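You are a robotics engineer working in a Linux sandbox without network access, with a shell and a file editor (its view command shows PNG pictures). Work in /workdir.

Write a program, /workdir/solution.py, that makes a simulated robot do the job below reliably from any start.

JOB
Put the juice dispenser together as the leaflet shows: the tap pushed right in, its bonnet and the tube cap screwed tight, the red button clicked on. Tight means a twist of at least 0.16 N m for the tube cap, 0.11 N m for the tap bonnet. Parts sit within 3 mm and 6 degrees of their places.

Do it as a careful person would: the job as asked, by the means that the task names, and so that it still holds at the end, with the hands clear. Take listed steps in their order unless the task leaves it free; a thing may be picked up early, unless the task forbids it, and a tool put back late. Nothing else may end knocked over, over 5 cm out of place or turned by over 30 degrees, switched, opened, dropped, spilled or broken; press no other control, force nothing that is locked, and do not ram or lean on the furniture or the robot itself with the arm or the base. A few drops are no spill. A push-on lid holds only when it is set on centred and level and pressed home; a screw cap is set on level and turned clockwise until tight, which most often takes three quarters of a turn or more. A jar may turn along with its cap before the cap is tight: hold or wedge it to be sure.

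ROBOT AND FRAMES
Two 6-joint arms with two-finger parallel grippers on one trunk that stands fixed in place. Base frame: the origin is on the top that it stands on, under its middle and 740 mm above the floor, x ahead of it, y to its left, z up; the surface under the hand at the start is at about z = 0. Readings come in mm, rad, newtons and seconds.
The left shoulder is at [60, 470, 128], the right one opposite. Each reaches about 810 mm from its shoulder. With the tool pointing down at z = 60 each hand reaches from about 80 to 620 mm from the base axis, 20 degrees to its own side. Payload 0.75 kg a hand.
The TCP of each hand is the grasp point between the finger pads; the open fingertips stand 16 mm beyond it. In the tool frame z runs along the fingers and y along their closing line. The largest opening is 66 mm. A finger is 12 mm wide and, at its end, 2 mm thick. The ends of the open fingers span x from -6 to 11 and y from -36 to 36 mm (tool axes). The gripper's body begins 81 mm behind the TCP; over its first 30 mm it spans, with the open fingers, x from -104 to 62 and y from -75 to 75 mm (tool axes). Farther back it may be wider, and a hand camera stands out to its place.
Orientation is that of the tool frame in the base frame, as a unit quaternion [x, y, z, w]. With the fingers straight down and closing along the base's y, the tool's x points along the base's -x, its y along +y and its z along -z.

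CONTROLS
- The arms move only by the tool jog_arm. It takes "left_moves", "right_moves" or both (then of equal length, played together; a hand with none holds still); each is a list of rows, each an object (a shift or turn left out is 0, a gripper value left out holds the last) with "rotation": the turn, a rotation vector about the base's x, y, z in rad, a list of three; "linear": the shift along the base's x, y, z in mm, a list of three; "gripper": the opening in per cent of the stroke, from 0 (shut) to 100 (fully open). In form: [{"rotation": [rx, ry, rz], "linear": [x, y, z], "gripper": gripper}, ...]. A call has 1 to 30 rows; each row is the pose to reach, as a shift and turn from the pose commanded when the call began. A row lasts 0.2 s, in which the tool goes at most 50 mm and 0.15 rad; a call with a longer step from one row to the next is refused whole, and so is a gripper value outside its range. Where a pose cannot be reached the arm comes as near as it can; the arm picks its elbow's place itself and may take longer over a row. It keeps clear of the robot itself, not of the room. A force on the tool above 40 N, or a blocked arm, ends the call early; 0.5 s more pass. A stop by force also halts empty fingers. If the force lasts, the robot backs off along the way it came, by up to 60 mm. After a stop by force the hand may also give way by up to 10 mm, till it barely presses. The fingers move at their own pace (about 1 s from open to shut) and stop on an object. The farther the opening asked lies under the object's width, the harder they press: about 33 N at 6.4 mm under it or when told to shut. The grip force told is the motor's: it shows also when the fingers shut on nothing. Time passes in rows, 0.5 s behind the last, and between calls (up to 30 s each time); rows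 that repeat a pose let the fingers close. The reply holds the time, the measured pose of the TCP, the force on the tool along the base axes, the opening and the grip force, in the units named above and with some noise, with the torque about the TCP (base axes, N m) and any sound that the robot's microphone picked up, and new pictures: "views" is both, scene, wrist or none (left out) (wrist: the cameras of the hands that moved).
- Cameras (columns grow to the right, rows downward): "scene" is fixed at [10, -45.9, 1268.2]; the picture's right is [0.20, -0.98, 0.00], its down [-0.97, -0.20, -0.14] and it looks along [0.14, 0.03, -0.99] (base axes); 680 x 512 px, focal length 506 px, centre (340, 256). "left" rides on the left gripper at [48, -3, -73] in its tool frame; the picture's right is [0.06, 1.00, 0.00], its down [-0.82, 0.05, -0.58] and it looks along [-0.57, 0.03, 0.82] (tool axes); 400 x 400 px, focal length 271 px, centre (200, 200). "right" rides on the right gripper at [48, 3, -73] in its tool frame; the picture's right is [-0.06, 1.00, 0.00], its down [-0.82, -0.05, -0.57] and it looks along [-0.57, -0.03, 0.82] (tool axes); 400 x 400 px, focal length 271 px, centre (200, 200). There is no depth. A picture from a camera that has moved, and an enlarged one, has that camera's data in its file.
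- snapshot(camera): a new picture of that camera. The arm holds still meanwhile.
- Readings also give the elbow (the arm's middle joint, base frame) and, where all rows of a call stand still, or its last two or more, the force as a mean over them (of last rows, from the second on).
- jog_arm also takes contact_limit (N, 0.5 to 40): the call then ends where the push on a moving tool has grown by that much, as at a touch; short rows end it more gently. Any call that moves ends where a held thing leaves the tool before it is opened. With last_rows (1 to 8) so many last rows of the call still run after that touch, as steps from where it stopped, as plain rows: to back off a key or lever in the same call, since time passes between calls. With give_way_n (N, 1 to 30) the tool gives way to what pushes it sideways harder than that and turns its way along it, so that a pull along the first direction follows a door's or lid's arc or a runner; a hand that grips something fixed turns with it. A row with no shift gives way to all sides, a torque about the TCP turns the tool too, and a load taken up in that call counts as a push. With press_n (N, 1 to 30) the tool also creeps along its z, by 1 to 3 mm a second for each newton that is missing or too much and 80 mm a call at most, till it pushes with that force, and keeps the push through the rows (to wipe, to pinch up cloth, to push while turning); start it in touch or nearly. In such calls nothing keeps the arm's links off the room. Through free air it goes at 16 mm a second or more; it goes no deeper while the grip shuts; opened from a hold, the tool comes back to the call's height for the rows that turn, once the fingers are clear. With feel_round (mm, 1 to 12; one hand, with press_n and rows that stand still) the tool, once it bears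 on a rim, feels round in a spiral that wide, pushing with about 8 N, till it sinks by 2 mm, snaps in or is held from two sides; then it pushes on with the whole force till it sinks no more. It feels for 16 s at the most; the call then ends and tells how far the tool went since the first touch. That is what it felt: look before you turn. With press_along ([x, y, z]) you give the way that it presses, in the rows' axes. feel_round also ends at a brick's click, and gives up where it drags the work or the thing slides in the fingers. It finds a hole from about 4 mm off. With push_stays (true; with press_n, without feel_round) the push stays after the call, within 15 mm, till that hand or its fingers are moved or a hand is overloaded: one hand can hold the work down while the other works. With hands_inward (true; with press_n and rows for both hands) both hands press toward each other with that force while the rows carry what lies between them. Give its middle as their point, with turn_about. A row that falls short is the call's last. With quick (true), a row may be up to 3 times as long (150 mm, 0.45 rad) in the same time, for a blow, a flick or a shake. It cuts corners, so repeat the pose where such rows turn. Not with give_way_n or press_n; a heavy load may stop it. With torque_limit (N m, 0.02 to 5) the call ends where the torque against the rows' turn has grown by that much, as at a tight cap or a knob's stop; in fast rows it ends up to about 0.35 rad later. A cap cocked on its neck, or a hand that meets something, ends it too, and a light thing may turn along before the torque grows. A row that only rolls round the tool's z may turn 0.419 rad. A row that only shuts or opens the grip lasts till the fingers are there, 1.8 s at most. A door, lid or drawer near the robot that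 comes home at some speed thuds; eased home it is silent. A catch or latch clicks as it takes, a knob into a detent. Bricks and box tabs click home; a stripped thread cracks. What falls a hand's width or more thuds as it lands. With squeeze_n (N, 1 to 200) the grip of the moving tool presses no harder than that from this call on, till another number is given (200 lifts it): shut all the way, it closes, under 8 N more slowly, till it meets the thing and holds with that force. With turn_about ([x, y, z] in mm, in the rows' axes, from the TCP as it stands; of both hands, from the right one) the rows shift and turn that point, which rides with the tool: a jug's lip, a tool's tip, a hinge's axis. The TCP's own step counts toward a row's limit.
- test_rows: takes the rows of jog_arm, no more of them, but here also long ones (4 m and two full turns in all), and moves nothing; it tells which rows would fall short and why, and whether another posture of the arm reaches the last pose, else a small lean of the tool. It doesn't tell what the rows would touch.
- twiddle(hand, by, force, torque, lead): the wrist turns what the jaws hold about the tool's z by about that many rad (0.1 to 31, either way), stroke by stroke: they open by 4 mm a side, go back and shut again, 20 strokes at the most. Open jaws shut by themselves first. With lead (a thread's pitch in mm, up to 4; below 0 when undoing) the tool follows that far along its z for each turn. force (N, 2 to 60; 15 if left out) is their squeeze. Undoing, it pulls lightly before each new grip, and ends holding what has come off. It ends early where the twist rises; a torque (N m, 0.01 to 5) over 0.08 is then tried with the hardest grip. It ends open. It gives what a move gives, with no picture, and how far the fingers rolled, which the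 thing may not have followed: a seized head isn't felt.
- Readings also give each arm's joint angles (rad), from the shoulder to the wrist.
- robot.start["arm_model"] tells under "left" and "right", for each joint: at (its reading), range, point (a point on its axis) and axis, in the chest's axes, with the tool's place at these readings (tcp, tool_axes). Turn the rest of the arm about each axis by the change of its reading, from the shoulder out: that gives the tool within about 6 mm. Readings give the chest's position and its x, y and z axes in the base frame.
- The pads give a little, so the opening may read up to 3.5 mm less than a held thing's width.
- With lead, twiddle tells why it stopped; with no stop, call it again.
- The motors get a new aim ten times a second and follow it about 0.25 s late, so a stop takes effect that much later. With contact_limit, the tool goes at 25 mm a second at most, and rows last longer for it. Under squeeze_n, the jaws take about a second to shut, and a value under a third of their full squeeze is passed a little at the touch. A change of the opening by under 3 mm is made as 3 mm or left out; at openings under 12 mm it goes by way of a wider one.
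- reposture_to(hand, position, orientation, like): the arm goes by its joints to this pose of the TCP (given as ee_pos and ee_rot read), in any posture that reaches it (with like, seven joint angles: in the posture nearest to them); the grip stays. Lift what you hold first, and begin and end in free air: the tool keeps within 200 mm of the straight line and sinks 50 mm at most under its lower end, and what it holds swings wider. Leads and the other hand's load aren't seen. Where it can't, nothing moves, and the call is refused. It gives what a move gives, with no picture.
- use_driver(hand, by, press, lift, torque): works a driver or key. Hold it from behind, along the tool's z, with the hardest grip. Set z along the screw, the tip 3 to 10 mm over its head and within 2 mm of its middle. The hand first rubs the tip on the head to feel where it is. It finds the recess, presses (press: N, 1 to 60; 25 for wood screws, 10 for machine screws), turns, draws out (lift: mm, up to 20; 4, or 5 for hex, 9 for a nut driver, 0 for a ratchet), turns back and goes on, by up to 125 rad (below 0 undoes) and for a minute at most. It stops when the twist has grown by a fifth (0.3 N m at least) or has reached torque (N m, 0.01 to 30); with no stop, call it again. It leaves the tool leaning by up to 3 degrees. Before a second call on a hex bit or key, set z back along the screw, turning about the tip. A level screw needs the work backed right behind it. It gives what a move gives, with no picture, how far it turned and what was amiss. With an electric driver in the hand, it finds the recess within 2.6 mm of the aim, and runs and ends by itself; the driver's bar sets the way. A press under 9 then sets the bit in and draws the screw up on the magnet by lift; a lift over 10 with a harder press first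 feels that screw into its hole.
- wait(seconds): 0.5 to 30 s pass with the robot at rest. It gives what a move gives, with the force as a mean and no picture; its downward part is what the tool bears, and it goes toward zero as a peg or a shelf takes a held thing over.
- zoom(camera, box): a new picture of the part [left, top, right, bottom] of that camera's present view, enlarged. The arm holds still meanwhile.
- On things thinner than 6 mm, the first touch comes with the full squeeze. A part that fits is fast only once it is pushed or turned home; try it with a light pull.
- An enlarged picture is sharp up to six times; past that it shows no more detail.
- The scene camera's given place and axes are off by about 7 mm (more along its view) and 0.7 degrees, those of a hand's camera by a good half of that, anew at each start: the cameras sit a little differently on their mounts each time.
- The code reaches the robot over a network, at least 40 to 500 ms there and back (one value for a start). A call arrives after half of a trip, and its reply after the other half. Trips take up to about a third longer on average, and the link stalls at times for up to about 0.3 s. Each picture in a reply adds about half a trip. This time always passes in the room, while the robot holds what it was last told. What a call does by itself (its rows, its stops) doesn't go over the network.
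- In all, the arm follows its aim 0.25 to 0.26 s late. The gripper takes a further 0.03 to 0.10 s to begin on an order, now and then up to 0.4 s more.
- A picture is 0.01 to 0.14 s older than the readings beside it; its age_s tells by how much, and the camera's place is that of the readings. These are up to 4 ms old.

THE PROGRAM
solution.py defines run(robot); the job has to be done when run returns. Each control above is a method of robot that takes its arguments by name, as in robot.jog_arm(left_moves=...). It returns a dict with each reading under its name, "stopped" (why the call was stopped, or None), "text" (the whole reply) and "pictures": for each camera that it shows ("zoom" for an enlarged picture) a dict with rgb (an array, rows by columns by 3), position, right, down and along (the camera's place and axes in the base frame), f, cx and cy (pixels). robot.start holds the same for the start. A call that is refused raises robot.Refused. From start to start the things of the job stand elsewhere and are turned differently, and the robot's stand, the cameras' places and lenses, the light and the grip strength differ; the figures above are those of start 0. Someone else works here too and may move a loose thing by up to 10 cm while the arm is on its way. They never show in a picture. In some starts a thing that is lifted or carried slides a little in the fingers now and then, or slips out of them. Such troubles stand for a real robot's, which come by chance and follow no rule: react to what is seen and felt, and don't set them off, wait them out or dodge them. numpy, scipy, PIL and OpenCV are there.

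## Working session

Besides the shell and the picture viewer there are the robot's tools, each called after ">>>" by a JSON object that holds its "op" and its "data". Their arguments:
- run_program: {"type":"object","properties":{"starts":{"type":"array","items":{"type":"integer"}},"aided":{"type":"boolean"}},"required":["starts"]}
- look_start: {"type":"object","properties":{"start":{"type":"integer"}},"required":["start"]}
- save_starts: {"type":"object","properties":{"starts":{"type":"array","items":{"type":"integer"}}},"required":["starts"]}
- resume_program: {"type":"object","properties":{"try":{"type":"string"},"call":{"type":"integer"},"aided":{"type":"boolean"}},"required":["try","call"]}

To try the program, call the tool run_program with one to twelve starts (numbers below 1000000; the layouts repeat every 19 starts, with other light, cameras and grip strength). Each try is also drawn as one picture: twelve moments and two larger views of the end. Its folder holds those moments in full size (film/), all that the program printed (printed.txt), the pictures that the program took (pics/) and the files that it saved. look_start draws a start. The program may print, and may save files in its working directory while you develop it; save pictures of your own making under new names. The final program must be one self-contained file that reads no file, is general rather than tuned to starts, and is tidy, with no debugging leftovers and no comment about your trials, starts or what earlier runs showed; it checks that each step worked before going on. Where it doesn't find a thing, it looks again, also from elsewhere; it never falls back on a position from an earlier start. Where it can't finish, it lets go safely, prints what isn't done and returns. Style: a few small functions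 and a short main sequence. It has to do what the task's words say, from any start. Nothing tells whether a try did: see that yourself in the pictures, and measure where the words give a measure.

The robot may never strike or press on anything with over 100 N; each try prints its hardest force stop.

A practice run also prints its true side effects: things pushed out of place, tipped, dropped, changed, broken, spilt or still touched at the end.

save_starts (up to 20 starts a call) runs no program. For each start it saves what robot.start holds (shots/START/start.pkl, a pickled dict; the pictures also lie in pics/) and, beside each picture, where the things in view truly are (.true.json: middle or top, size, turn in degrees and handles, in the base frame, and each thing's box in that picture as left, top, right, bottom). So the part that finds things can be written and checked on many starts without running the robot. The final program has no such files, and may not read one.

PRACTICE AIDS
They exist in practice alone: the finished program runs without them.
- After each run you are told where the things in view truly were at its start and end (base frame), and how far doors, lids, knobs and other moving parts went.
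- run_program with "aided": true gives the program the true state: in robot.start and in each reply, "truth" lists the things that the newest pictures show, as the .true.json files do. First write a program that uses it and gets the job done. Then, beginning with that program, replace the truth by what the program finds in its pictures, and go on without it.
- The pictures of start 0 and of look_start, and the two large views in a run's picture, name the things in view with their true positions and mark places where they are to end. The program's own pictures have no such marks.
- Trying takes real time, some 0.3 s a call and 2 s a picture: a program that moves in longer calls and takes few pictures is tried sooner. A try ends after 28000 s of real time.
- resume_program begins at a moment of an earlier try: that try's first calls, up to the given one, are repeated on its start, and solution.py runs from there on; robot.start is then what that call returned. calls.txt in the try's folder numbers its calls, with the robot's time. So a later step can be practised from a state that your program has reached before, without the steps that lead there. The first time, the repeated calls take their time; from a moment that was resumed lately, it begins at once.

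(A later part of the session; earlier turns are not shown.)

```bash
cd /workdir; wc -l src/*.py; cat src/a_geometry.py src/d_robot.py
```

```text
  258 src/a_geometry.py
  108 src/b_parts.py
  315 src/c_vision.py
  355 src/d_robot.py
  165 src/e_looking.py
  160 src/f_handling.py
  402 src/g_steps.py
   65 src/h_main.py
 1828 total
"""Assemble the juice dispenser in the order of its leaflet.

Lengths are in mm and angles in rad. Poses are 4x4 matrices in the base frame.
Things are located by fitting edge models to pictures; the same fits calibrate
the arms and the cameras while the job goes on.
"""
from collections import namedtuple

import cv2
import numpy as np
from scipy.sparse.csgraph import dijkstra
from scipy.spatial.transform import Rotation

PI = np.pi
X, Y, Z = range(3)
UP = np.array([0, 0, 1.0])


class Trouble(Exception):
    """A step did not work."""


# ---------------------------------------------------------------- poses

def shift(x=0.0, y=0.0, z=0.0):
    pose = np.eye(4)
    pose[:3, 3] = x, y, z
    return pose


def turn(axis, angle):
    """Rotation about a coordinate axis; an array of angles gives an array of poses."""
    i, j = (axis + 1) % 3, (axis + 2) % 3
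    pose = np.tile(np.eye(4), np.shape(angle) + (1, 1))
    pose[..., i, i] = pose[..., j, j] = np.cos(angle)
    pose[..., j, i] = np.sin(angle)
    pose[..., i, j] = -np.sin(angle)
    return pose


inv = np.linalg.inv
norm = np.linalg.norm


def apply(pose, points):
    return points @ np.swapaxes(pose[..., :3, :3], -1, -2) + (pose[..., None, :3, 3] if pose.ndim > 2 else pose[:3, 3])


def to_vector(pose):
    """Shift and rotation vector of a pose."""
    return np.r_[pose[:3, 3], Rotation.from_matrix(pose[:3, :3]).as_rotvec()]


def to_pose(vector):
    pose = shift(*vector[:3])
    pose[:3, :3] = Rotation.from_rotvec(vector[3:]).as_matrix()
    return pose


def nudged(pose, motion):
    """The pose shifted along the base's axes and turned about them at its own origin."""
    return shift(*pose[:3, 3]) @ to_pose(motion) @ shift(*-pose[:3, 3]) @ pose


def adjoint(pose):
    """Carries a small motion from the frame of the pose to its parent frame."""
    rotation = pose[:3, :3]
    return np.block([[rotation, np.cross(pose[:3, 3], rotation.T).T], [np.zeros((3, 3)), rotation]])


def apart(a, b):
    """Distance and angle between two poses."""
    offset = to_vector(inv(a) @ b)
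    return norm(offset[:3]), norm(offset[3:])


def between(a, b, length, angle):
    """Poses on the straight way from a to b, ending with b, no farther apart than given."""
    motion = to_vector(inv(a) @ b)
    count = int(max(norm(motion[:3]) / length, norm(motion[3:]) / angle)) + 1
    return [a @ to_pose(motion * (k + 1) / count) for k in range(count)]


def heading(pose):
    return np.arctan2(pose[1, 0], pose[0, 0])


def circle(count):
    return np.arange(count) * 2 * PI / count


# ---------------------------------------------------------------- arm kinematics

SHOULDER = {1: np.array([60, 470, 128.0]), -1: np.array([60, -470, 128.0])}
UPPER_ARM, FOREARM, HAND = (59.55, 0, 300), 300, 199.7
AXES = (Z, Y, Y, Z, Y, Z)
LOWEST = np.array([-2.9, -1.7, 0.45, -2.9, 0.2, -2.95])
HIGHEST = np.array([2.9, 1.17, 2.9, 2.9, 2.1, 2.95])


def chain(side, q):
    """Frames of the six joints and of the tool; side is 1 for the left arm, -1 for the right."""
    links = (0, 0, 0), UPPER_ARM, (0, 0, FOREARM), (0, 0, 0), (0, 0, 0), (0, 0, HAND)
    pose, frames = shift(*SHOULDER[side]), []
    for j, axis in enumerate(AXES):
        frames.append(pose @ turn(axis, q[..., j] * (-side if axis == Z else 1)))
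        pose = frames[-1] @ shift(*links[j])
    return frames + [pose]


def joints_for(side, pose):
    """Inverse kinematics, not a number where the pose is out of reach."""
    wrist = pose[..., :3, 3] - HAND * pose[..., :3, 2] - SHOULDER[side]
    x, y, z = np.moveaxis(wrist, -1, 0)
    upper, bend = norm(UPPER_ARM), np.arctan2(UPPER_ARM[0], UPPER_ARM[2])
    with np.errstate(invalid='ignore'):
        elbow = np.arccos((x * x + y * y + z * z - upper ** 2 - FOREARM ** 2) / (2 * upper * FOREARM))
    waist = np.arctan2(y, x)
    lean = np.arctan2(np.hypot(x, y), z) - np.arctan2(FOREARM * np.sin(elbow), upper + FOREARM * np.cos(elbow))
    rest = turn(Y, -lean - elbow) @ turn(Z, -waist) @ pose
    return np.stack([-side * waist, lean - bend, elbow + bend,
                     -side * np.arctan2(rest[..., 1, 2], rest[..., 0, 2]),
                     np.arccos(np.clip(rest[..., 2, 2], -1, 1)),
                     -side * np.arctan2(rest[..., 2, 1], -rest[..., 2, 0])], -1)


def slack(q):
    """How far the joints stay from their limits; negative where they cannot be used."""
    return np.nan_to_num(np.minimum(q - LOWEST, HIGHEST - q), nan=-1.0).min(-1)


# ---------------------------------------------------------------- shapes

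class Box:
    """A solid block standing on its centre point; drawn tells which of its edges show."""

    def __init__(self, size, place=np.eye(4), drawn='all'):
        self.half = np.array(size, float) / 2
        self.place, self.drawn, self.solid, self.opaque = place @ shift(z=self.half[Z]), drawn, True, True

    def edges(self, eye, step):
        points, ways = [], []
        for axis in range(3):
            count = max(1, round(2 * self.half[axis] / step))
            for u, v in (-1, -1), (-1, 1), (1, -1), (1, 1):
                edge = np.zeros((count, 3))
                edge[:, axis] = ((np.arange(count) + 0.5) / count * 2 - 1) * 0.95
                edge[:, (axis + 1) % 3], edge[:, (axis + 2) % 3] = u, v
                if self.drawn == 'all' or edge[0, Z] > -1:
                    points.append(edge * self.half)
                    ways.append(np.tile(np.eye(3)[axis], (count, 1)))
        return np.vstack(points), np.vstack(ways)

    def hides(self, eye, rays, grow):
        with np.errstate(all='ignore'):
            a, b = (-self.half - grow - eye) / rays, (self.half + grow - eye) / rays
        return np.maximum(np.minimum(a, b).max(1), 0) < np.minimum(np.maximum(a, b).min(1), 1)

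    def distance(self, points):
        beyond = np.abs(points) - self.half
        return norm(np.maximum(beyond, 0), axis=-1) + np.minimum(beyond.max(-1), 0)


class Tube:
    """A cylinder along z from bottom to top, hollow if it has a bore."""

    def __init__(self, radius, bottom, top, bore=0, place=np.eye(4), drawn='all', opaque=True):
        self.radius, self.bottom, self.top, self.bore = radius, bottom, top, bore
        self.place, self.drawn, self.solid, self.opaque = place, drawn, True, opaque

    def edges(self, eye, step):
        points, ways = [], []
        for radius in filter(None, (self.radius, self.bore)):
            a = circle(max(12, int(2 * PI * radius / step)))
            for z in {'all': (self.bottom, self.top), 'top': (self.top,), 'sides': ()}[self.drawn]:
                points.append(np.c_[radius * np.cos(a), radius * np.sin(a), 0 * a + z])
                ways.append(np.c_[-np.sin(a), np.cos(a), 0 * a])
        count = max(1, int((self.top - self.bottom) / step))
        z = self.bottom + (np.arange(count) + 0.5) / count * (self.top - self.bottom)
        for sign in -1, 1:
            a = np.arctan2(eye[Y], eye[X]) + sign * np.arccos(self.radius / max(norm(eye[:2]), self.radius))
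            points.append(np.c_[0 * z + self.radius * np.cos(a), 0 * z + self.radius * np.sin(a), z])
            ways.append(np.tile([0, 0, 1.0], (count, 1)))
            if norm(eye[:2]) < self.radius + 2:
                points[-1], ways[-1] = points[-1][:0], ways[-1][:0]
        return np.vstack(points), np.vstack(ways)

    def hides(self, eye, rays, grow):
        def within(radius):
            a, b = (rays[:, :2] ** 2).sum(1) + 1e-12, rays[:, :2] @ eye[:2]
            root = np.sqrt(np.maximum(b * b - a * (eye[:2] @ eye[:2] - radius ** 2), 0))
            return (-b - root) / a, (-b + root) / a
        with np.errstate(all='ignore'):
            u, v = (self.bottom - grow - eye[Z]) / rays[:, Z], (self.top + grow - eye[Z]) / rays[:, Z]
        enter, leave = within(self.radius + grow)
        enter = np.maximum(np.maximum(enter, np.minimum(u, v)), 0)
        leave = np.minimum(np.minimum(leave, np.maximum(u, v)), 1)
        first, last = within(max(self.bore - grow, 0))
        return (enter < leave) & ((enter < first) | (leave > last))

    def distance(self, points):
        r, z = norm(points[..., :2], axis=-1), points[..., Z]
        sideways = np.maximum(r - self.radius, self.bore - r) if self.bore else r - self.radius
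        along = np.maximum(z - self.top, self.bottom - z)
        return np.hypot(np.maximum(sideways, 0), np.maximum(along, 0)) + np.minimum(np.maximum(sideways, along), 0)


class Line:
    """Visible edges through the given corners, without a body; dark says that their left side is the darker."""

    def __init__(self, corners, dark=False):
        self.corners, self.dark = np.array(corners, float), dark
        self.place, self.drawn, self.solid, self.opaque = np.eye(4), 'all', False, False

    def edges(self, eye, step):
        points, ways = [], []
        for a, b in zip(self.corners, self.corners[1:]):
            count = max(1, round(norm(b - a) / step))
            points.append(a + (np.arange(count)[:, None] + 0.5) / count * (b - a))
            ways.append(np.tile((b - a) / norm(b - a), (count, 1)))
        return np.vstack(points), np.vstack(ways)


def rectangle(width, depth, z, x=0.0, y=0.0, dark=False):
    return Line([(x + u * width / 2, y + v * depth / 2, z) for u, v in ((-1, -1), (1, -1), (1, 1), (-1, 1), (-1, -1))], dark)


def ring(radius, z, dark=False):
    return Line([(radius * np.cos(a), radius * np.sin(a), z) for a in np.linspace(0, 2 * PI, 13 + int(2 * radius))], dark)


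def hidden(model, eye, points, grow=-0.15):
    """Which points the model hides from the eye, all in the model's frame."""
    result = np.zeros(len(points), bool)
    for shape in model:
        if shape.opaque:
            into = inv(shape.place)
            origin = apply(into, eye)
            result |= shape.hides(origin, apply(into, points) - origin, grow)
    return result


def outline(model, eye, step):
    """Points on the edges that the eye sees, the directions of these edges, and which have a dark side."""
    points, ways, dark = [], [], []
    for shape in model:
        if shape.drawn:
            p, w = shape.edges(apply(inv(shape.place), eye), step)
            points.append(apply(shape.place, p))
            ways.append(w @ shape.place[:3, :3].T)
            dark += [getattr(shape, 'dark', False)] * len(p)
    points, ways = np.vstack(points), np.vstack(ways)
    seen = ~hidden(model, eye, points)
    return points[seen], ways[seen], np.array(dark)[seen]


def distance(model, pose, points):
    return np.min([s.distance(apply(inv(pose @ s.place), points)) for s in model if s.solid], axis=0)


# ---------------------------------------------------------------- the arms

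FULL_GAP = 66.0
# Cross-sections of a finger: z, lowest x, highest x, inner and outer face beyond the half gap.
FINGER = np.array([(16, -3, 9, 0, 2), (8, -6, 12, 0.5, 5), (0, -8, 14, 1, 8), (-10, -12, 16, 2, 11), (-20, -15, 19, 2.5, 15),
                   (-30, -19, 23, 3, 20), (-40, -23, 27, 4, 25), (-52, -28, 35, 5, 28), (-62, -28, 33, 6, 28),
                   (-72, -20, 25, 6, 28)])
# Spheres (x, y, z, radius) that stand for the gripper's body and its cameras.
GRIPPER = np.array([(x, y, z, 10) for x in (-10, 14) for y in range(-68, 69, 17) for z in (-88, -98)]
                   + [(35, 0, -90, 8), (53, 0, -90, 17), (-50, 0, -128, 15), (-8, 0, -122, 36), (-8, 0, -160, 38), (0, 0, -200, 42)]
                   + [(x, y, z, 19) for x, z in ((-97, -119), (-80, -124)) for y in (-12, 12)], float)
COARSE = np.r_[0:8 * len(FINGER):7, -len(GRIPPER) - 14:0]
# The room around its own base that an arm keeps out of.
ARM_BASE = [Tube(116, -128, -44), Tube(55, -128, 50)]
PLAY = np.array([0.5] * 3 + [0.008] * 3)
# Half the dead band that friction leaves between each joint's command and its reading.
DEAD_BAND = np.radians([0.1, 0.65, 0.55, 0.1, 0.2, 0.1])


def finger_corners(gap, side, grow=0.0):
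    """Corners of one finger in the tool frame, four for each cross-section."""
    return np.array([[(x, side * (gap / 2 + y), z + grow) for x in (x0 - grow, x1 + grow) for y in (y0 - grow, y1 + grow)]
                     for z, x0, x1, y0, y1 in FINGER])


class Arm:
    """One arm. Its methods take true poses and make up for calibration errors and joint friction."""

    def __init__(self, cell, name, side):
        self.cell, self.name, self.side = cell, name, side
        self.held, self.grip, self.way_out, self.balked = None, None, UP, []
        self.read(cell.robot.start)
        self.command, self.sag = self.reading, np.zeros(6)
        self.lens = View(cell.robot.start['pictures'][name], self)

    def read(self, reply):
        self.reading = shift(*reply[self.name + '_ee_pos'])
        self.reading[:3, :3] = Rotation.from_quat(reply[self.name + '_ee_rot']).as_matrix()
        self.gap, self.force = reply[self.name + '_finger_gap'], np.array(reply[self.name + '_contact_force'])
        self.moment = np.array(reply[self.name + '_moment'])
        self.q = self.nearest(self.reading, np.delete(reply[self.name + '_joint angles'], 2))

    def nearest(self, pose, q):
        """The joints for a pose, if they lie close to the given ones."""
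        exact = joints_for(self.side, pose)
        return exact if np.abs(exact - q).max() < 0.5 else q

    @property
    def joints(self):
        return self.q + self.cell.survey.offsets(self.side)

    @property
    def pose(self):
        return chain(self.side, self.joints)[-1]

    @property
    def load(self):
        return self.held and (self.held, self.grip)

    @property
    def other(self):
        return next(arm for arm in self.cell.arms if arm is not self)

    def spheres(self, q, gap):
        """Centres and radii of spheres that fill the arm, for one posture or many."""
        frames = chain(self.side, q)
        fingers = np.concatenate([finger_corners(gap, side).reshape(-1, 3) for side in (-1, 1)])
        shoulder, elbow, wrist = (frames[j][..., None, :3, 3] for j in (1, 2, 4))
        share = np.linspace(0, 1, 7)[:, None]
        centres = [apply(frames[-1], np.r_[fingers, GRIPPER[:, :3]]),
                   elbow + share * (wrist - elbow), elbow + 0.55 * share * (shoulder - elbow)]
        return np.concatenate(centres, -2), np.r_[np.zeros(len(fingers)), GRIPPER[:, 3], [38] * 7, [48] * 7]

    def room_beside(self, q, other_q):
        """The room between this arm and the other one, less the margin that the robot insists on."""
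        (own, radii), (others, sizes) = self.spheres(q, FULL_GAP), self.other.spheres(other_q, self.other.gap)
        gaps = norm(own[..., COARSE, None, :] - others[..., None, COARSE, :], axis=-1) - radii[COARSE, None] - sizes[COARSE]
        return gaps.min((-1, -2)) - 15

    def rows(self, poses):
        base = self.command
        return [{'linear': (pose[:3, 3] - base[:3, 3]).tolist(), 'rotation': to_vector(pose @ inv(base))[3:].tolist()}
                for pose in poses]

    def jog(self, poses, gap=None):
        """Commands poses as the motors read them; tells whether they were all within reach."""
        poses = [step for a, b in zip([self.command, *poses], poses) for step in between(a, b, 45, 0.14)]
        for first in range(0, len(poses), 30):
            batch = poses[first:first + 30]
            rows = self.rows(batch)
            if gap is not None:
                rows[0]['gripper'] = float(np.clip(100 * gap / FULL_GAP, 0, 100))
            reply = self.cell.call('jog_arm', **{self.name + '_moves': rows})
            if reply.get('stopped') or 'out of reach' in reply['text']:
                self.command = chain(self.side, self.q + self.sag)[-1]
                if reply.get('stopped'):
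                    raise Trouble(reply['stopped'])
                return False
            self.command = batch[-1]
        return True

    def follow(self, path, pace=35, free=True, gap=None):
        """Goes through postures, leading each joint by its dead band; free means that nothing is touched."""
        start = anchor = self.q
        lead, way, poses = self.nearest(self.command, start) - start, np.zeros(6), []
        for goal in np.array(path) - self.cell.survey.offsets(self.side):
            goal = np.where(np.abs(goal - anchor) > 0.0008, goal, anchor)
            way = np.where(goal != anchor, np.sign(goal - anchor), way)
            lead = np.where(way != 0, self.sag + way * DEAD_BAND, lead)
            probe = chain(self.side, np.linspace(anchor, goal, 9))[-1]
            length, angle = np.max([apart(a, b) for a, b in zip(probe, probe[1:])], axis=0) * 8
            count = int(max(length / pace, angle / min(0.1, pace / 150))) + 1
            poses += list(chain(self.side, np.linspace(anchor, goal, count + 1)[1:] + lead)[-1])
            anchor = goal
        if self.jog(poses + poses[-1:], gap) and free:
            lag = self.nearest(self.command, self.q) - self.q
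            moved = (way != 0) & (np.abs(self.q - start) > 0.002)
            self.sag = np.where(moved, lag - way * DEAD_BAND, np.clip(self.sag, lag - DEAD_BAND, lag + DEAD_BAND))

    def glide(self, goal, pace=12, free=True):
        """Moves the tool on a straight line."""
        path = joints_for(self.side, np.array(between(self.pose, goal, pace, 0.08)))
        if np.isnan(path).any() or np.abs(np.diff(np.r_[[self.joints], path], axis=0)).max() > 1:
            raise Trouble(f'the {self.name} arm cannot go straight to its goal')
        self.follow(path, 1.3 * pace, free)

    def error(self, goal):
        """The shift and the turn, about the base's axes, that would take the tool to the goal."""
        return np.r_[goal[:3, 3] - self.pose[:3, 3], to_vector(goal @ inv(self.pose))[3:]]

    def settle(self, goal, tolerance=(0.6, 0.6, 1.5)):
        """Creeps up to a pose in free air, till it is within the tolerances along the base's axes."""
        for attempt in range(12):
            error = self.error(goal)
            if (np.abs(error) < np.r_[tolerance, [0.012] * 3] * (1 + attempt / 10)).all():
                break
            if not self.jog([nudged(self.command, 0.65 * error)]):
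                break

    def push(self, goal, way, force, beyond):
        """Presses on along the line through the goal till the force is met, something snaps or the goal is well passed."""
        for _ in range(60):
            error = self.error(goal)
            short, missing = error[:3] @ way, force + self.force @ way
            if missing < 0 or short < -beyond or self.cell.snapped:
                break
            error[:3], step = error[:3] - short * way, np.clip(0.35 * missing, 2, 6)
            command = nudged(self.command, 0.6 * (error - error.clip(-PLAY, PLAY)) + np.r_[step * way, 0, 0, 0])
            if not self.jog([command, command]):
                break

    def bear(self, last, goal, force=None):
        """Takes what is gripped from one pose to the next, pressing along the tool if a force is given."""
        error, axis = self.error(last).reshape(2, 3), goal[:3, Z]
        deeper = error[0] @ axis
        error = 0.5 * (error - np.outer(error @ axis, axis))
        if force:
            error[0] += axis * np.clip(min(0.2 * (force + self.force @ axis), deeper + 9), -2, 2)
        self.jog([nudged(self.command, error.ravel()) @ inv(last) @ goal] * 3)

    def twist(self, readings=1):
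        """The torque against turning clockwise, as a mean of so many readings."""
        moments = [self.moment]
        while len(moments) < readings:
            self.cell.call('wait', seconds=0.5)
            moments.append(self.moment)
        return -np.mean(moments, axis=0) @ self.pose[:3, Z]

    def relax(self):
        """Takes the strain off the joints without moving."""
        self.jog(between(self.command, chain(self.side, self.q + self.sag)[-1], 6, 0.03))

    def set_gap(self, gap):
        self.jog([self.command], gap)


# ---------------------------------------------------------------- the workplace

# What may have become of a grip: how far the thing has slid, how much it has moved besides, and how unlikely that is.
SLIDES = (0, 0.05, 0), (0, 1, 0.03), (3, 2, 0.07), (8, 2, 0.09), (13, 2, 0.1), (18, 2, 0.11)


class Thing:
    """A thing with its pose, its place in the survey, and the thing that it sits in."""

    def __init__(self, name):
        self.name, self.model, self.handle = name, MODELS[name], HANDLES.get(name)
        self.round = name in HANDLES and len(self.handle.turns) > 2
        self.pose = self.place = self.base = None


class Cell:
    """The robot, what it knows about the things, and ways to look and to move among them."""

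    def __init__(self, robot):
        self.robot, self.survey = robot, Survey()
        self.things = {name: Thing(name) for name in MODELS}
        self.things['pole'].pose = self.things['clutter'].pose = np.eye(4)
        self.arms = self.left, self.right = Arm(self, 'left', 1), Arm(self, 'right', -1)
        self.random, self.snapped, self.focus = np.random.default_rng(0), False, None

    def call(self, control, **arguments):
        try:
            reply = getattr(self.robot, control)(**arguments)
        except self.robot.Refused as refusal:
            raise Trouble(f'refused: {refusal}') from None
        for arm in self.arms:
            if arm.name + '_ee_pos' in reply:
                arm.read(reply)
            if arm.held:
                arm.held.pose = arm.pose @ arm.grip
        self.snapped = 'snap' in reply['text'].partition('heard')[2]
        return reply

    def put(self, thing, pose):
        """Notes a thing's new pose; what sits in it goes along."""
        if thing.round:
            pose = pose @ turn(Z, -heading(pose))
        for other in self.things.values():
            if other.base is thing and thing.pose is not None:
                self.put(other, pose @ inv(thing.pose) @ other.pose)
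        thing.pose = pose

    def expect(self, thing, pose, covariance):
        """Notes that a thing now rests about there."""
        self.put(thing, pose)
        thing.place = self.survey.add_place(pose, covariance)

    def hand_view(self, arm, point=None, zoom=1):
        """A new picture from the hand with the fingers masked, which may be enlarged about a point."""
        lens, mount = arm.lens, self.survey.mount(arm.lens.stance)
        if zoom == 1:
            view = arm.lens = View(self.call('snapshot', camera=arm.name)['pictures'][arm.name], arm)
        else:
            half = lens.size / 2 / zoom
            middle = np.clip(lens.pixels(apply(inv(arm.pose @ mount), point)), half, lens.size - half)
            box = np.r_[middle - half, middle + half].astype(int).tolist()
            view = View(self.call('zoom', camera=arm.name, box=box)['pictures']['zoom'], arm)
        for side in -1, 1:
            corners = apply(inv(mount), finger_corners(arm.gap, side, 1.2))
            for a, b in zip(corners[:8], corners[1:]):
                view.cover(np.r_[a, b])
        return view

    def known(self, but=()):
        return [thing for thing in self.things.values() if thing.pose is not None and thing not in but]

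    def in_view(self, view, thing, pose):
        """The share of a thing that the view would show at this pose; notes in the view what stands in the way."""
        into = inv(self.survey.camera(view.stance)[0])
        view.blockers = [(other.model, into @ other.pose) for other in self.known(but=[thing, self.things['clutter']])]
        return view.shows(apply(into @ pose, SURFACE[thing.name])).mean()

    def match(self, view, thing, guess, covariance):
        self.in_view(view, thing, np.eye(4))
        return best_fit(view, thing.model, guess, covariance)

    def sight(self, view, thing, least=0.4):
        """Measures a resting thing in a view; tells whether it was there."""
        fit = self.match(view, thing, *self.survey.predict(view.stance, thing.place))
        if fit.score < least * CLARITY.get(thing.name, 1) or fit.surprise > 6:
            return False
        self.survey.sightings.append((view.stance, thing.place, fit))
        self.survey.solve()
        self.put(thing, self.survey.camera(view.stance)[0] @ fit.pose)
        return True

    def sight_held(self, view, arm, least=0.35):
        """Measures how the held thing sits in the fingers, where it may have slid down; tells whether it was there."""
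        mount, carry = self.survey.mount(view.stance), adjoint(inv(arm.grip) @ shift(z=10))
        play = carry @ np.diag(np.square([1, 0.7, 1, 0.008, 0.05, 0.015])) @ carry.T
        down = -arm.pose[Z, :3] * (1, 0, 1)
        fits = {self.match(view, arm.held, inv(mount) @ shift(*slid * down) @ arm.grip, play * size ** 2): doubt
                for slid, size, doubt in SLIDES}
        fit = max(fits, key=lambda fit: fit.score - fits[fit] * CLARITY.get(arm.held.name, 1))
        if fit.score < least * CLARITY.get(arm.held.name, 1):
            return False
        arm.grip = mount @ fit.pose
        arm.held.pose = arm.pose @ arm.grip
        return True

    def clearance(self, arm, q, gap=None, but=(), load=None):
        """The least distance from the arm, and from a load (thing, grip), to everything else."""
        centres, radii = arm.spheres(q, arm.gap if gap is None else gap)
        room = np.min(centres[..., Z] - radii + 15 * (radii == 0), axis=-1)
        room = np.minimum(room, np.min((distance(ARM_BASE, shift(*SHOULDER[arm.side]), centres) - radii)[..., :-14], -1))
        if load:
            points = apply(load[1], SURFACE[load[0].name])
            centres = np.concatenate([centres, apply(chain(arm.side, q)[-1], points)], -2)
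            radii, but = np.r_[radii, np.zeros(len(points))], [*but, load[0]]
            room = np.minimum(room, np.min(centres[..., -len(points):, Z], axis=-1))
        for thing in self.known(but):
            near = norm(centres[..., :2] - thing.pose[:2, 3], axis=-1) - radii < EXTENT[thing.name] + 40
            if near.any():
                gaps = np.full(near.shape, 40.0)
                gaps[near] = distance(thing.model, thing.pose, centres[near]) - np.broadcast_to(radii, near.shape)[near]
                room = np.minimum(room, gaps.min(-1))
        return np.minimum(room, arm.room_beside(q, arm.other.joints))

    def waypoints(self, arm, ends):
        """Random postures: above and behind the two ends, between them, and drawn back toward the shoulder."""
        exits = np.repeat(chain(arm.side, ends)[-1], 30, axis=0)
        ways = UP + self.random.normal(0, 0.4, (60, 3)) - self.random.uniform(0, 1, (60, 1)) * exits[:, :3, Z]
        exits[:, :3, 3] += ways * self.random.uniform(15, 90, (60, 1))
        share, back, fold, scatter = self.random.uniform((-0.4, -0.1, -0.5, 0), (1.4, 1, 0.9, 0.8), (400, 4)).T
        nodes = ends[0] + share.clip(0, 1)[:, None] * (ends[1] - ends[0]) + self.random.normal(size=(400, 6)) * scatter[:, None] ** 3
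        nodes[:, [1, 2, 4]] += np.c_[-back, fold, back - fold] * np.sqrt(scatter)[:, None]
        exits = joints_for(arm.side, exits)
        return np.r_[[REST], exits[slack(exits) > 0], nodes.clip(LOWEST, HIGHEST)]

    def route(self, arm, goal, gap, margin):
        """The shortest chain of postures to the goal that keeps the margin, if a random roadmap holds one."""
        ends, load = np.array([arm.joints, goal]), arm.load
        tips, rooms = chain(arm.side, ends)[-1][:, :3, 3], self.clearance(arm, ends, gap, load=load) - 2

        def clear(q):
            needed = rooms + margin / 90 * norm(chain(arm.side, q)[-1][:, None, :3, 3] - tips, axis=2)
            return self.clearance(arm, q, gap, load=load) > np.minimum(needed.min(1), margin)

        def passable(a, b):
            return clear(np.linspace(a, b, int(np.abs(b - a).max() / 0.04) + 2)).all()

        if passable(*ends):
            return [goal]
        nodes = self.waypoints(arm, ends)
        nodes = np.r_[ends, nodes[clear(nodes)][:180]]
        costs, tested = norm((nodes[:, None] - nodes) * (1, 1, 1, 0.7, 0.7, 0.3), axis=2) ** 2 + 0.05, set()
        for _ in range(150):
            before, way = dijkstra(costs, indices=1, return_predecessors=True)[1], [0]
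            while way[-1] != 1 and before[0] >= 0:
                way.append(before[way[-1]])
            edges = list(zip(way, way[1:]))
            for a, b in set(edges) - tested:
                tested |= {(a, b), (b, a)}
                if not passable(nodes[a], nodes[b]):
                    costs[a, b] = costs[b, a] = np.inf
            if all(np.isfinite(costs[edge]) for edge in edges):
                path = []
                while len(way) > 1:
                    way = way[next(k for k in range(len(way) - 1, 0, -1) if k == 1 or passable(nodes[way[0]], nodes[way[k]])):]
                    path.append(nodes[way[0]])
                return path

    def travel(self, arm, goal, gap=None):
        """Takes the arm to a posture, or to a pose, through free air."""
        q = goal if goal.ndim == 1 else joints_for(arm.side, goal)
        if slack(q) < -0.1:
            raise Trouble(f'the {arm.name} arm cannot reach its goal')
        path = next(filter(None, (self.route(arm, q, max(arm.gap, gap or 0), margin) for margin in (22, 16, 12, 8))), None)
        if not path:
            raise Trouble(f'the {arm.name} arm finds no free way')
        arm.way_out = UP
        arm.follow(path, 25 if arm.held else 35, gap=gap)
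```

```bash
cd /workdir; cat src/f_handling.py
```

```text
# ---------------------------------------------------------------- picking up and putting down

LIFT = np.array([30 * UP, 60 * UP])
# A way to carry a thing: its effort, the arm, the tool's pose on the thing, and the thing's turn at the goal.
Plan = namedtuple('Plan', 'cost arm grasp spin')


def opening(thing, extra):
    return min(FULL_GAP, max(thing.handle.width + extra, 16))


def effort(cell, arm, poses, offsets, gap, but=(), load=None):
    """How awkward it is to be at each pose and at these offsets from it; infinite where it cannot be."""
    q = joints_for(arm.side, np.stack([poses] + [shift(*offset) @ poses for offset in offsets], 1))
    free = slack(q).min(1)
    free[np.abs(q - q[:, :1]).max((1, 2)) > 1] = -1
    cost, ok = np.full(len(poses), np.inf), free > 0
    if ok.any():
        room = cell.clearance(arm, q[ok], gap, but, load).min(1)
        cost[ok] = (np.where(room > 0, 0.08 * np.maximum(15 - room, 0), np.inf)
                    + 4 * np.maximum(0.35 - free[ok], 0) + 0.1 * np.abs(q[ok, 0, 5]))
    return cost + sum(3 * (norm(q[:, 0] - posture, axis=1) < 0.5) for posture in arm.balked)


def best_turn(cell, arm, thing, pose, grasps, offsets, gap):
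    """For each grasp the least effort with the thing at this pose, and the turn of the thing that gives it."""
    spins = thing.handle.turns
    cost = effort(cell, arm, ((pose @ spins)[None] @ grasps[:, None]).reshape(-1, 4, 4), offsets, gap, [thing])
    cost = cost.reshape(len(grasps), -1)
    return cost.min(1), spins[cost.argmin(1)]


def plan_carry(cell, arm, thing, start, goal, offsets):
    """How the arm best takes the thing from one pose to another."""
    grasps = thing.handle.grasps
    take, firsts = best_turn(cell, arm, thing, start, grasps, LIFT, opening(thing, 22))
    bring, lasts = best_turn(cell, arm, thing, goal, grasps, offsets, opening(thing, 4))
    lean, slant = (np.arccos((-(start @ grasps)[:, Z, :3] @ way).clip(-1, 1)) for way in (UP, FREE_SIGHT))
    cost = take + bring + 2 * lean + slant + 0.01 * np.abs(grasps[:, X, 3])
    k = cost.argmin()
    return Plan(cost[k], arm, firsts[k] @ grasps[k], lasts[k] @ inv(firsts[k]))


def best_carry(cell, thing, start, goal, offsets, arms=None):
    return min((plan_carry(cell, arm, thing, start, goal, offsets) for arm in arms or cell.arms), key=lambda plan: plan.cost)


def spot(cell, arm, thing):
    """Measures a resting thing from where the hand is, allowing for its having shifted."""
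    cell.focus = thing
    cell.expect(thing, thing.pose, on_table(thing.pose, 6, 0.12))
    if not cell.sight(cell.hand_view(arm), thing):
        raise Trouble(f'the {thing.name} is not where it was')


def check_hold(cell, view, arm):
    if arm.gap < arm.held.handle.width - 6 or not cell.sight_held(view, arm):
        raise Trouble(f'the {arm.held.name} is not properly in the hand')


def pick(cell, arm, thing, grasp):
    """Closes in on the thing by sight, grips it and lifts it."""
    cell.travel(arm, shift(z=60) @ thing.pose @ grasp, opening(thing, 22))
    for height in 25, 0:
        spot(cell, arm, thing)
        arm.glide(shift(z=height + 5) @ thing.pose @ grasp)
        arm.settle(shift(z=height) @ thing.pose @ grasp, (1.5, 1.5, 3) if height else (0.8, 0.8, 1.0))
    if apart(arm.pose, thing.pose @ grasp)[0] > 4:
        arm.balked.append(arm.joints)
        raise Trouble(f'the {arm.name} hand does not get down to the {thing.name}')
    grip = inv(arm.pose) @ thing.pose
    arm.set_gap(0)
    arm.held, arm.grip, thing.base = thing, grip, None
    arm.glide(shift(z=40) @ arm.pose)
    check_hold(cell, cell.hand_view(arm), arm)


def release(cell, arm, height):
    """Opens the fingers a little and draws them off."""
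    thing = arm.held
    arm.relax()
    arm.held = None
    arm.set_gap(opening(thing, 10))
    cell.expect(thing, thing.pose, spread(2, 1.5, 0.02, 0.03))
    arm.glide(shift(*height * arm.way_out) @ arm.pose)


def put_down(cell, arm, pose):
    """Sets the held thing on the table."""
    thing = arm.held
    cell.travel(arm, shift(z=35) @ pose @ inv(arm.grip))
    check_hold(cell, cell.hand_view(arm), arm)
    tool = pose @ inv(arm.grip)
    arm.glide(shift(z=8) @ tool, 6)
    arm.glide(shift(z=1) @ tool, 3, free=False)
    arm.push(tool, -UP, arm.force[Z] + 4, 5)
    release(cell, arm, 50)
    cell.put(thing, pose)
    spot(cell, arm, thing)
    cell.travel(arm, REST)


def free_poses(cell, thing, remoteness, keep_off=()):
    """Poses in which the thing could rest on the table, at spots that are well clear and not remote."""
    spots = table_grid([(80, -400), (500, 401)], 20).reshape(-1, 3)
    obstacles = [(other.model, other.pose) for other in cell.known(but=[thing])] + list(keep_off)
    obstacles += [(ARM_BASE, shift(*shoulder)) for shoulder in SHOULDER.values()]
    room = np.min([distance(model, pose, spots + 5 * UP) for model, pose in obstacles], axis=0) - EXTENT[thing.name]
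    cost = np.where(room > 35, remoteness(spots) - np.minimum(room, 90), np.inf)
    lying = LOOKS[thing.name][0] if thing.name in LOOKS else turns(1)
    lying = lying[lying[:, Z, :3] @ thing.pose[Z, :3] > min(0.5, (lying[:, Z, :3] @ thing.pose[Z, :3]).max() - 0.01)]
    for _ in range(6):
        if np.isfinite(cost.min()):
            spot = spots[cost.argmin()]
            cost[norm(spots - spot, axis=1) < 45] = np.inf
            yield from shift(*spot) @ lying[::max(1, len(lying) // 9)]


def move(cell, thing, choices):
    """Takes a thing to the best of several places on the table, each given after the effort that it will cause later."""
    for thing.handle in [HANDLES[thing.name]] + TAP_ENDS * (thing.name == 'tap'):
        least, best = np.inf, None
        for later, pose in sorted(choices, key=lambda choice: choice[0]):
            if later + 1 < least:
                plan = best_carry(cell, thing, thing.pose, pose, LIFT)
                if plan.cost + later < least:
                    least, best, goal = plan.cost + later, plan, pose @ plan.spin
        if best:
            pick(cell, best.arm, thing, best.grasp)
            return put_down(cell, best.arm, goal)
    raise Trouble(f'no arm can move the {thing.name} as needed')


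def move_aside(cell, thing, keep_off):
    """Takes a loose thing to a free spot nearby that is clear of the given bodies."""
    poses = free_poses(cell, thing, lambda spots: norm(spots - thing.pose[:3, 3], axis=1), keep_off)
    move(cell, thing, [(apart(pose, thing.pose)[0] / 150, pose) for pose in poses])


def lay_by(cell, arm):
    """Sets the held thing on a free spot in front of the arm."""
    thing, handy = arm.held, np.array([260, 240 * arm.side, 0])
    poses = np.array([pose @ spin for pose in free_poses(cell, thing, lambda spots: norm(spots - handy, axis=1))
                      for spin in thing.handle.turns])
    put_down(cell, arm, poses[effort(cell, arm, poses @ inv(arm.grip), LIFT, opening(thing, 10), [thing]).argmin()])


def fetch(cell, thing, goal, offsets, arms):
    """Picks the thing up with the arm that brings it to the goal best, after laying it within that arm's reach."""
    for _ in range(3):
        thing.handle = HANDLES[thing.name]
        plan = best_carry(cell, thing, thing.pose, goal, offsets, arms)
        if np.isfinite(plan.cost):
            pick(cell, plan.arm, thing, plan.grasp)
            return plan
        poses = free_poses(cell, thing, lambda spots: np.hypot(spots[:, X] - 140, np.abs(spots[:, Y]) + 300))
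        move(cell, thing, [(best_carry(cell, thing, pose, goal, offsets, arms).cost, pose) for pose in poses])
    raise Trouble(f'no arm can bring the {thing.name} to its place')
```

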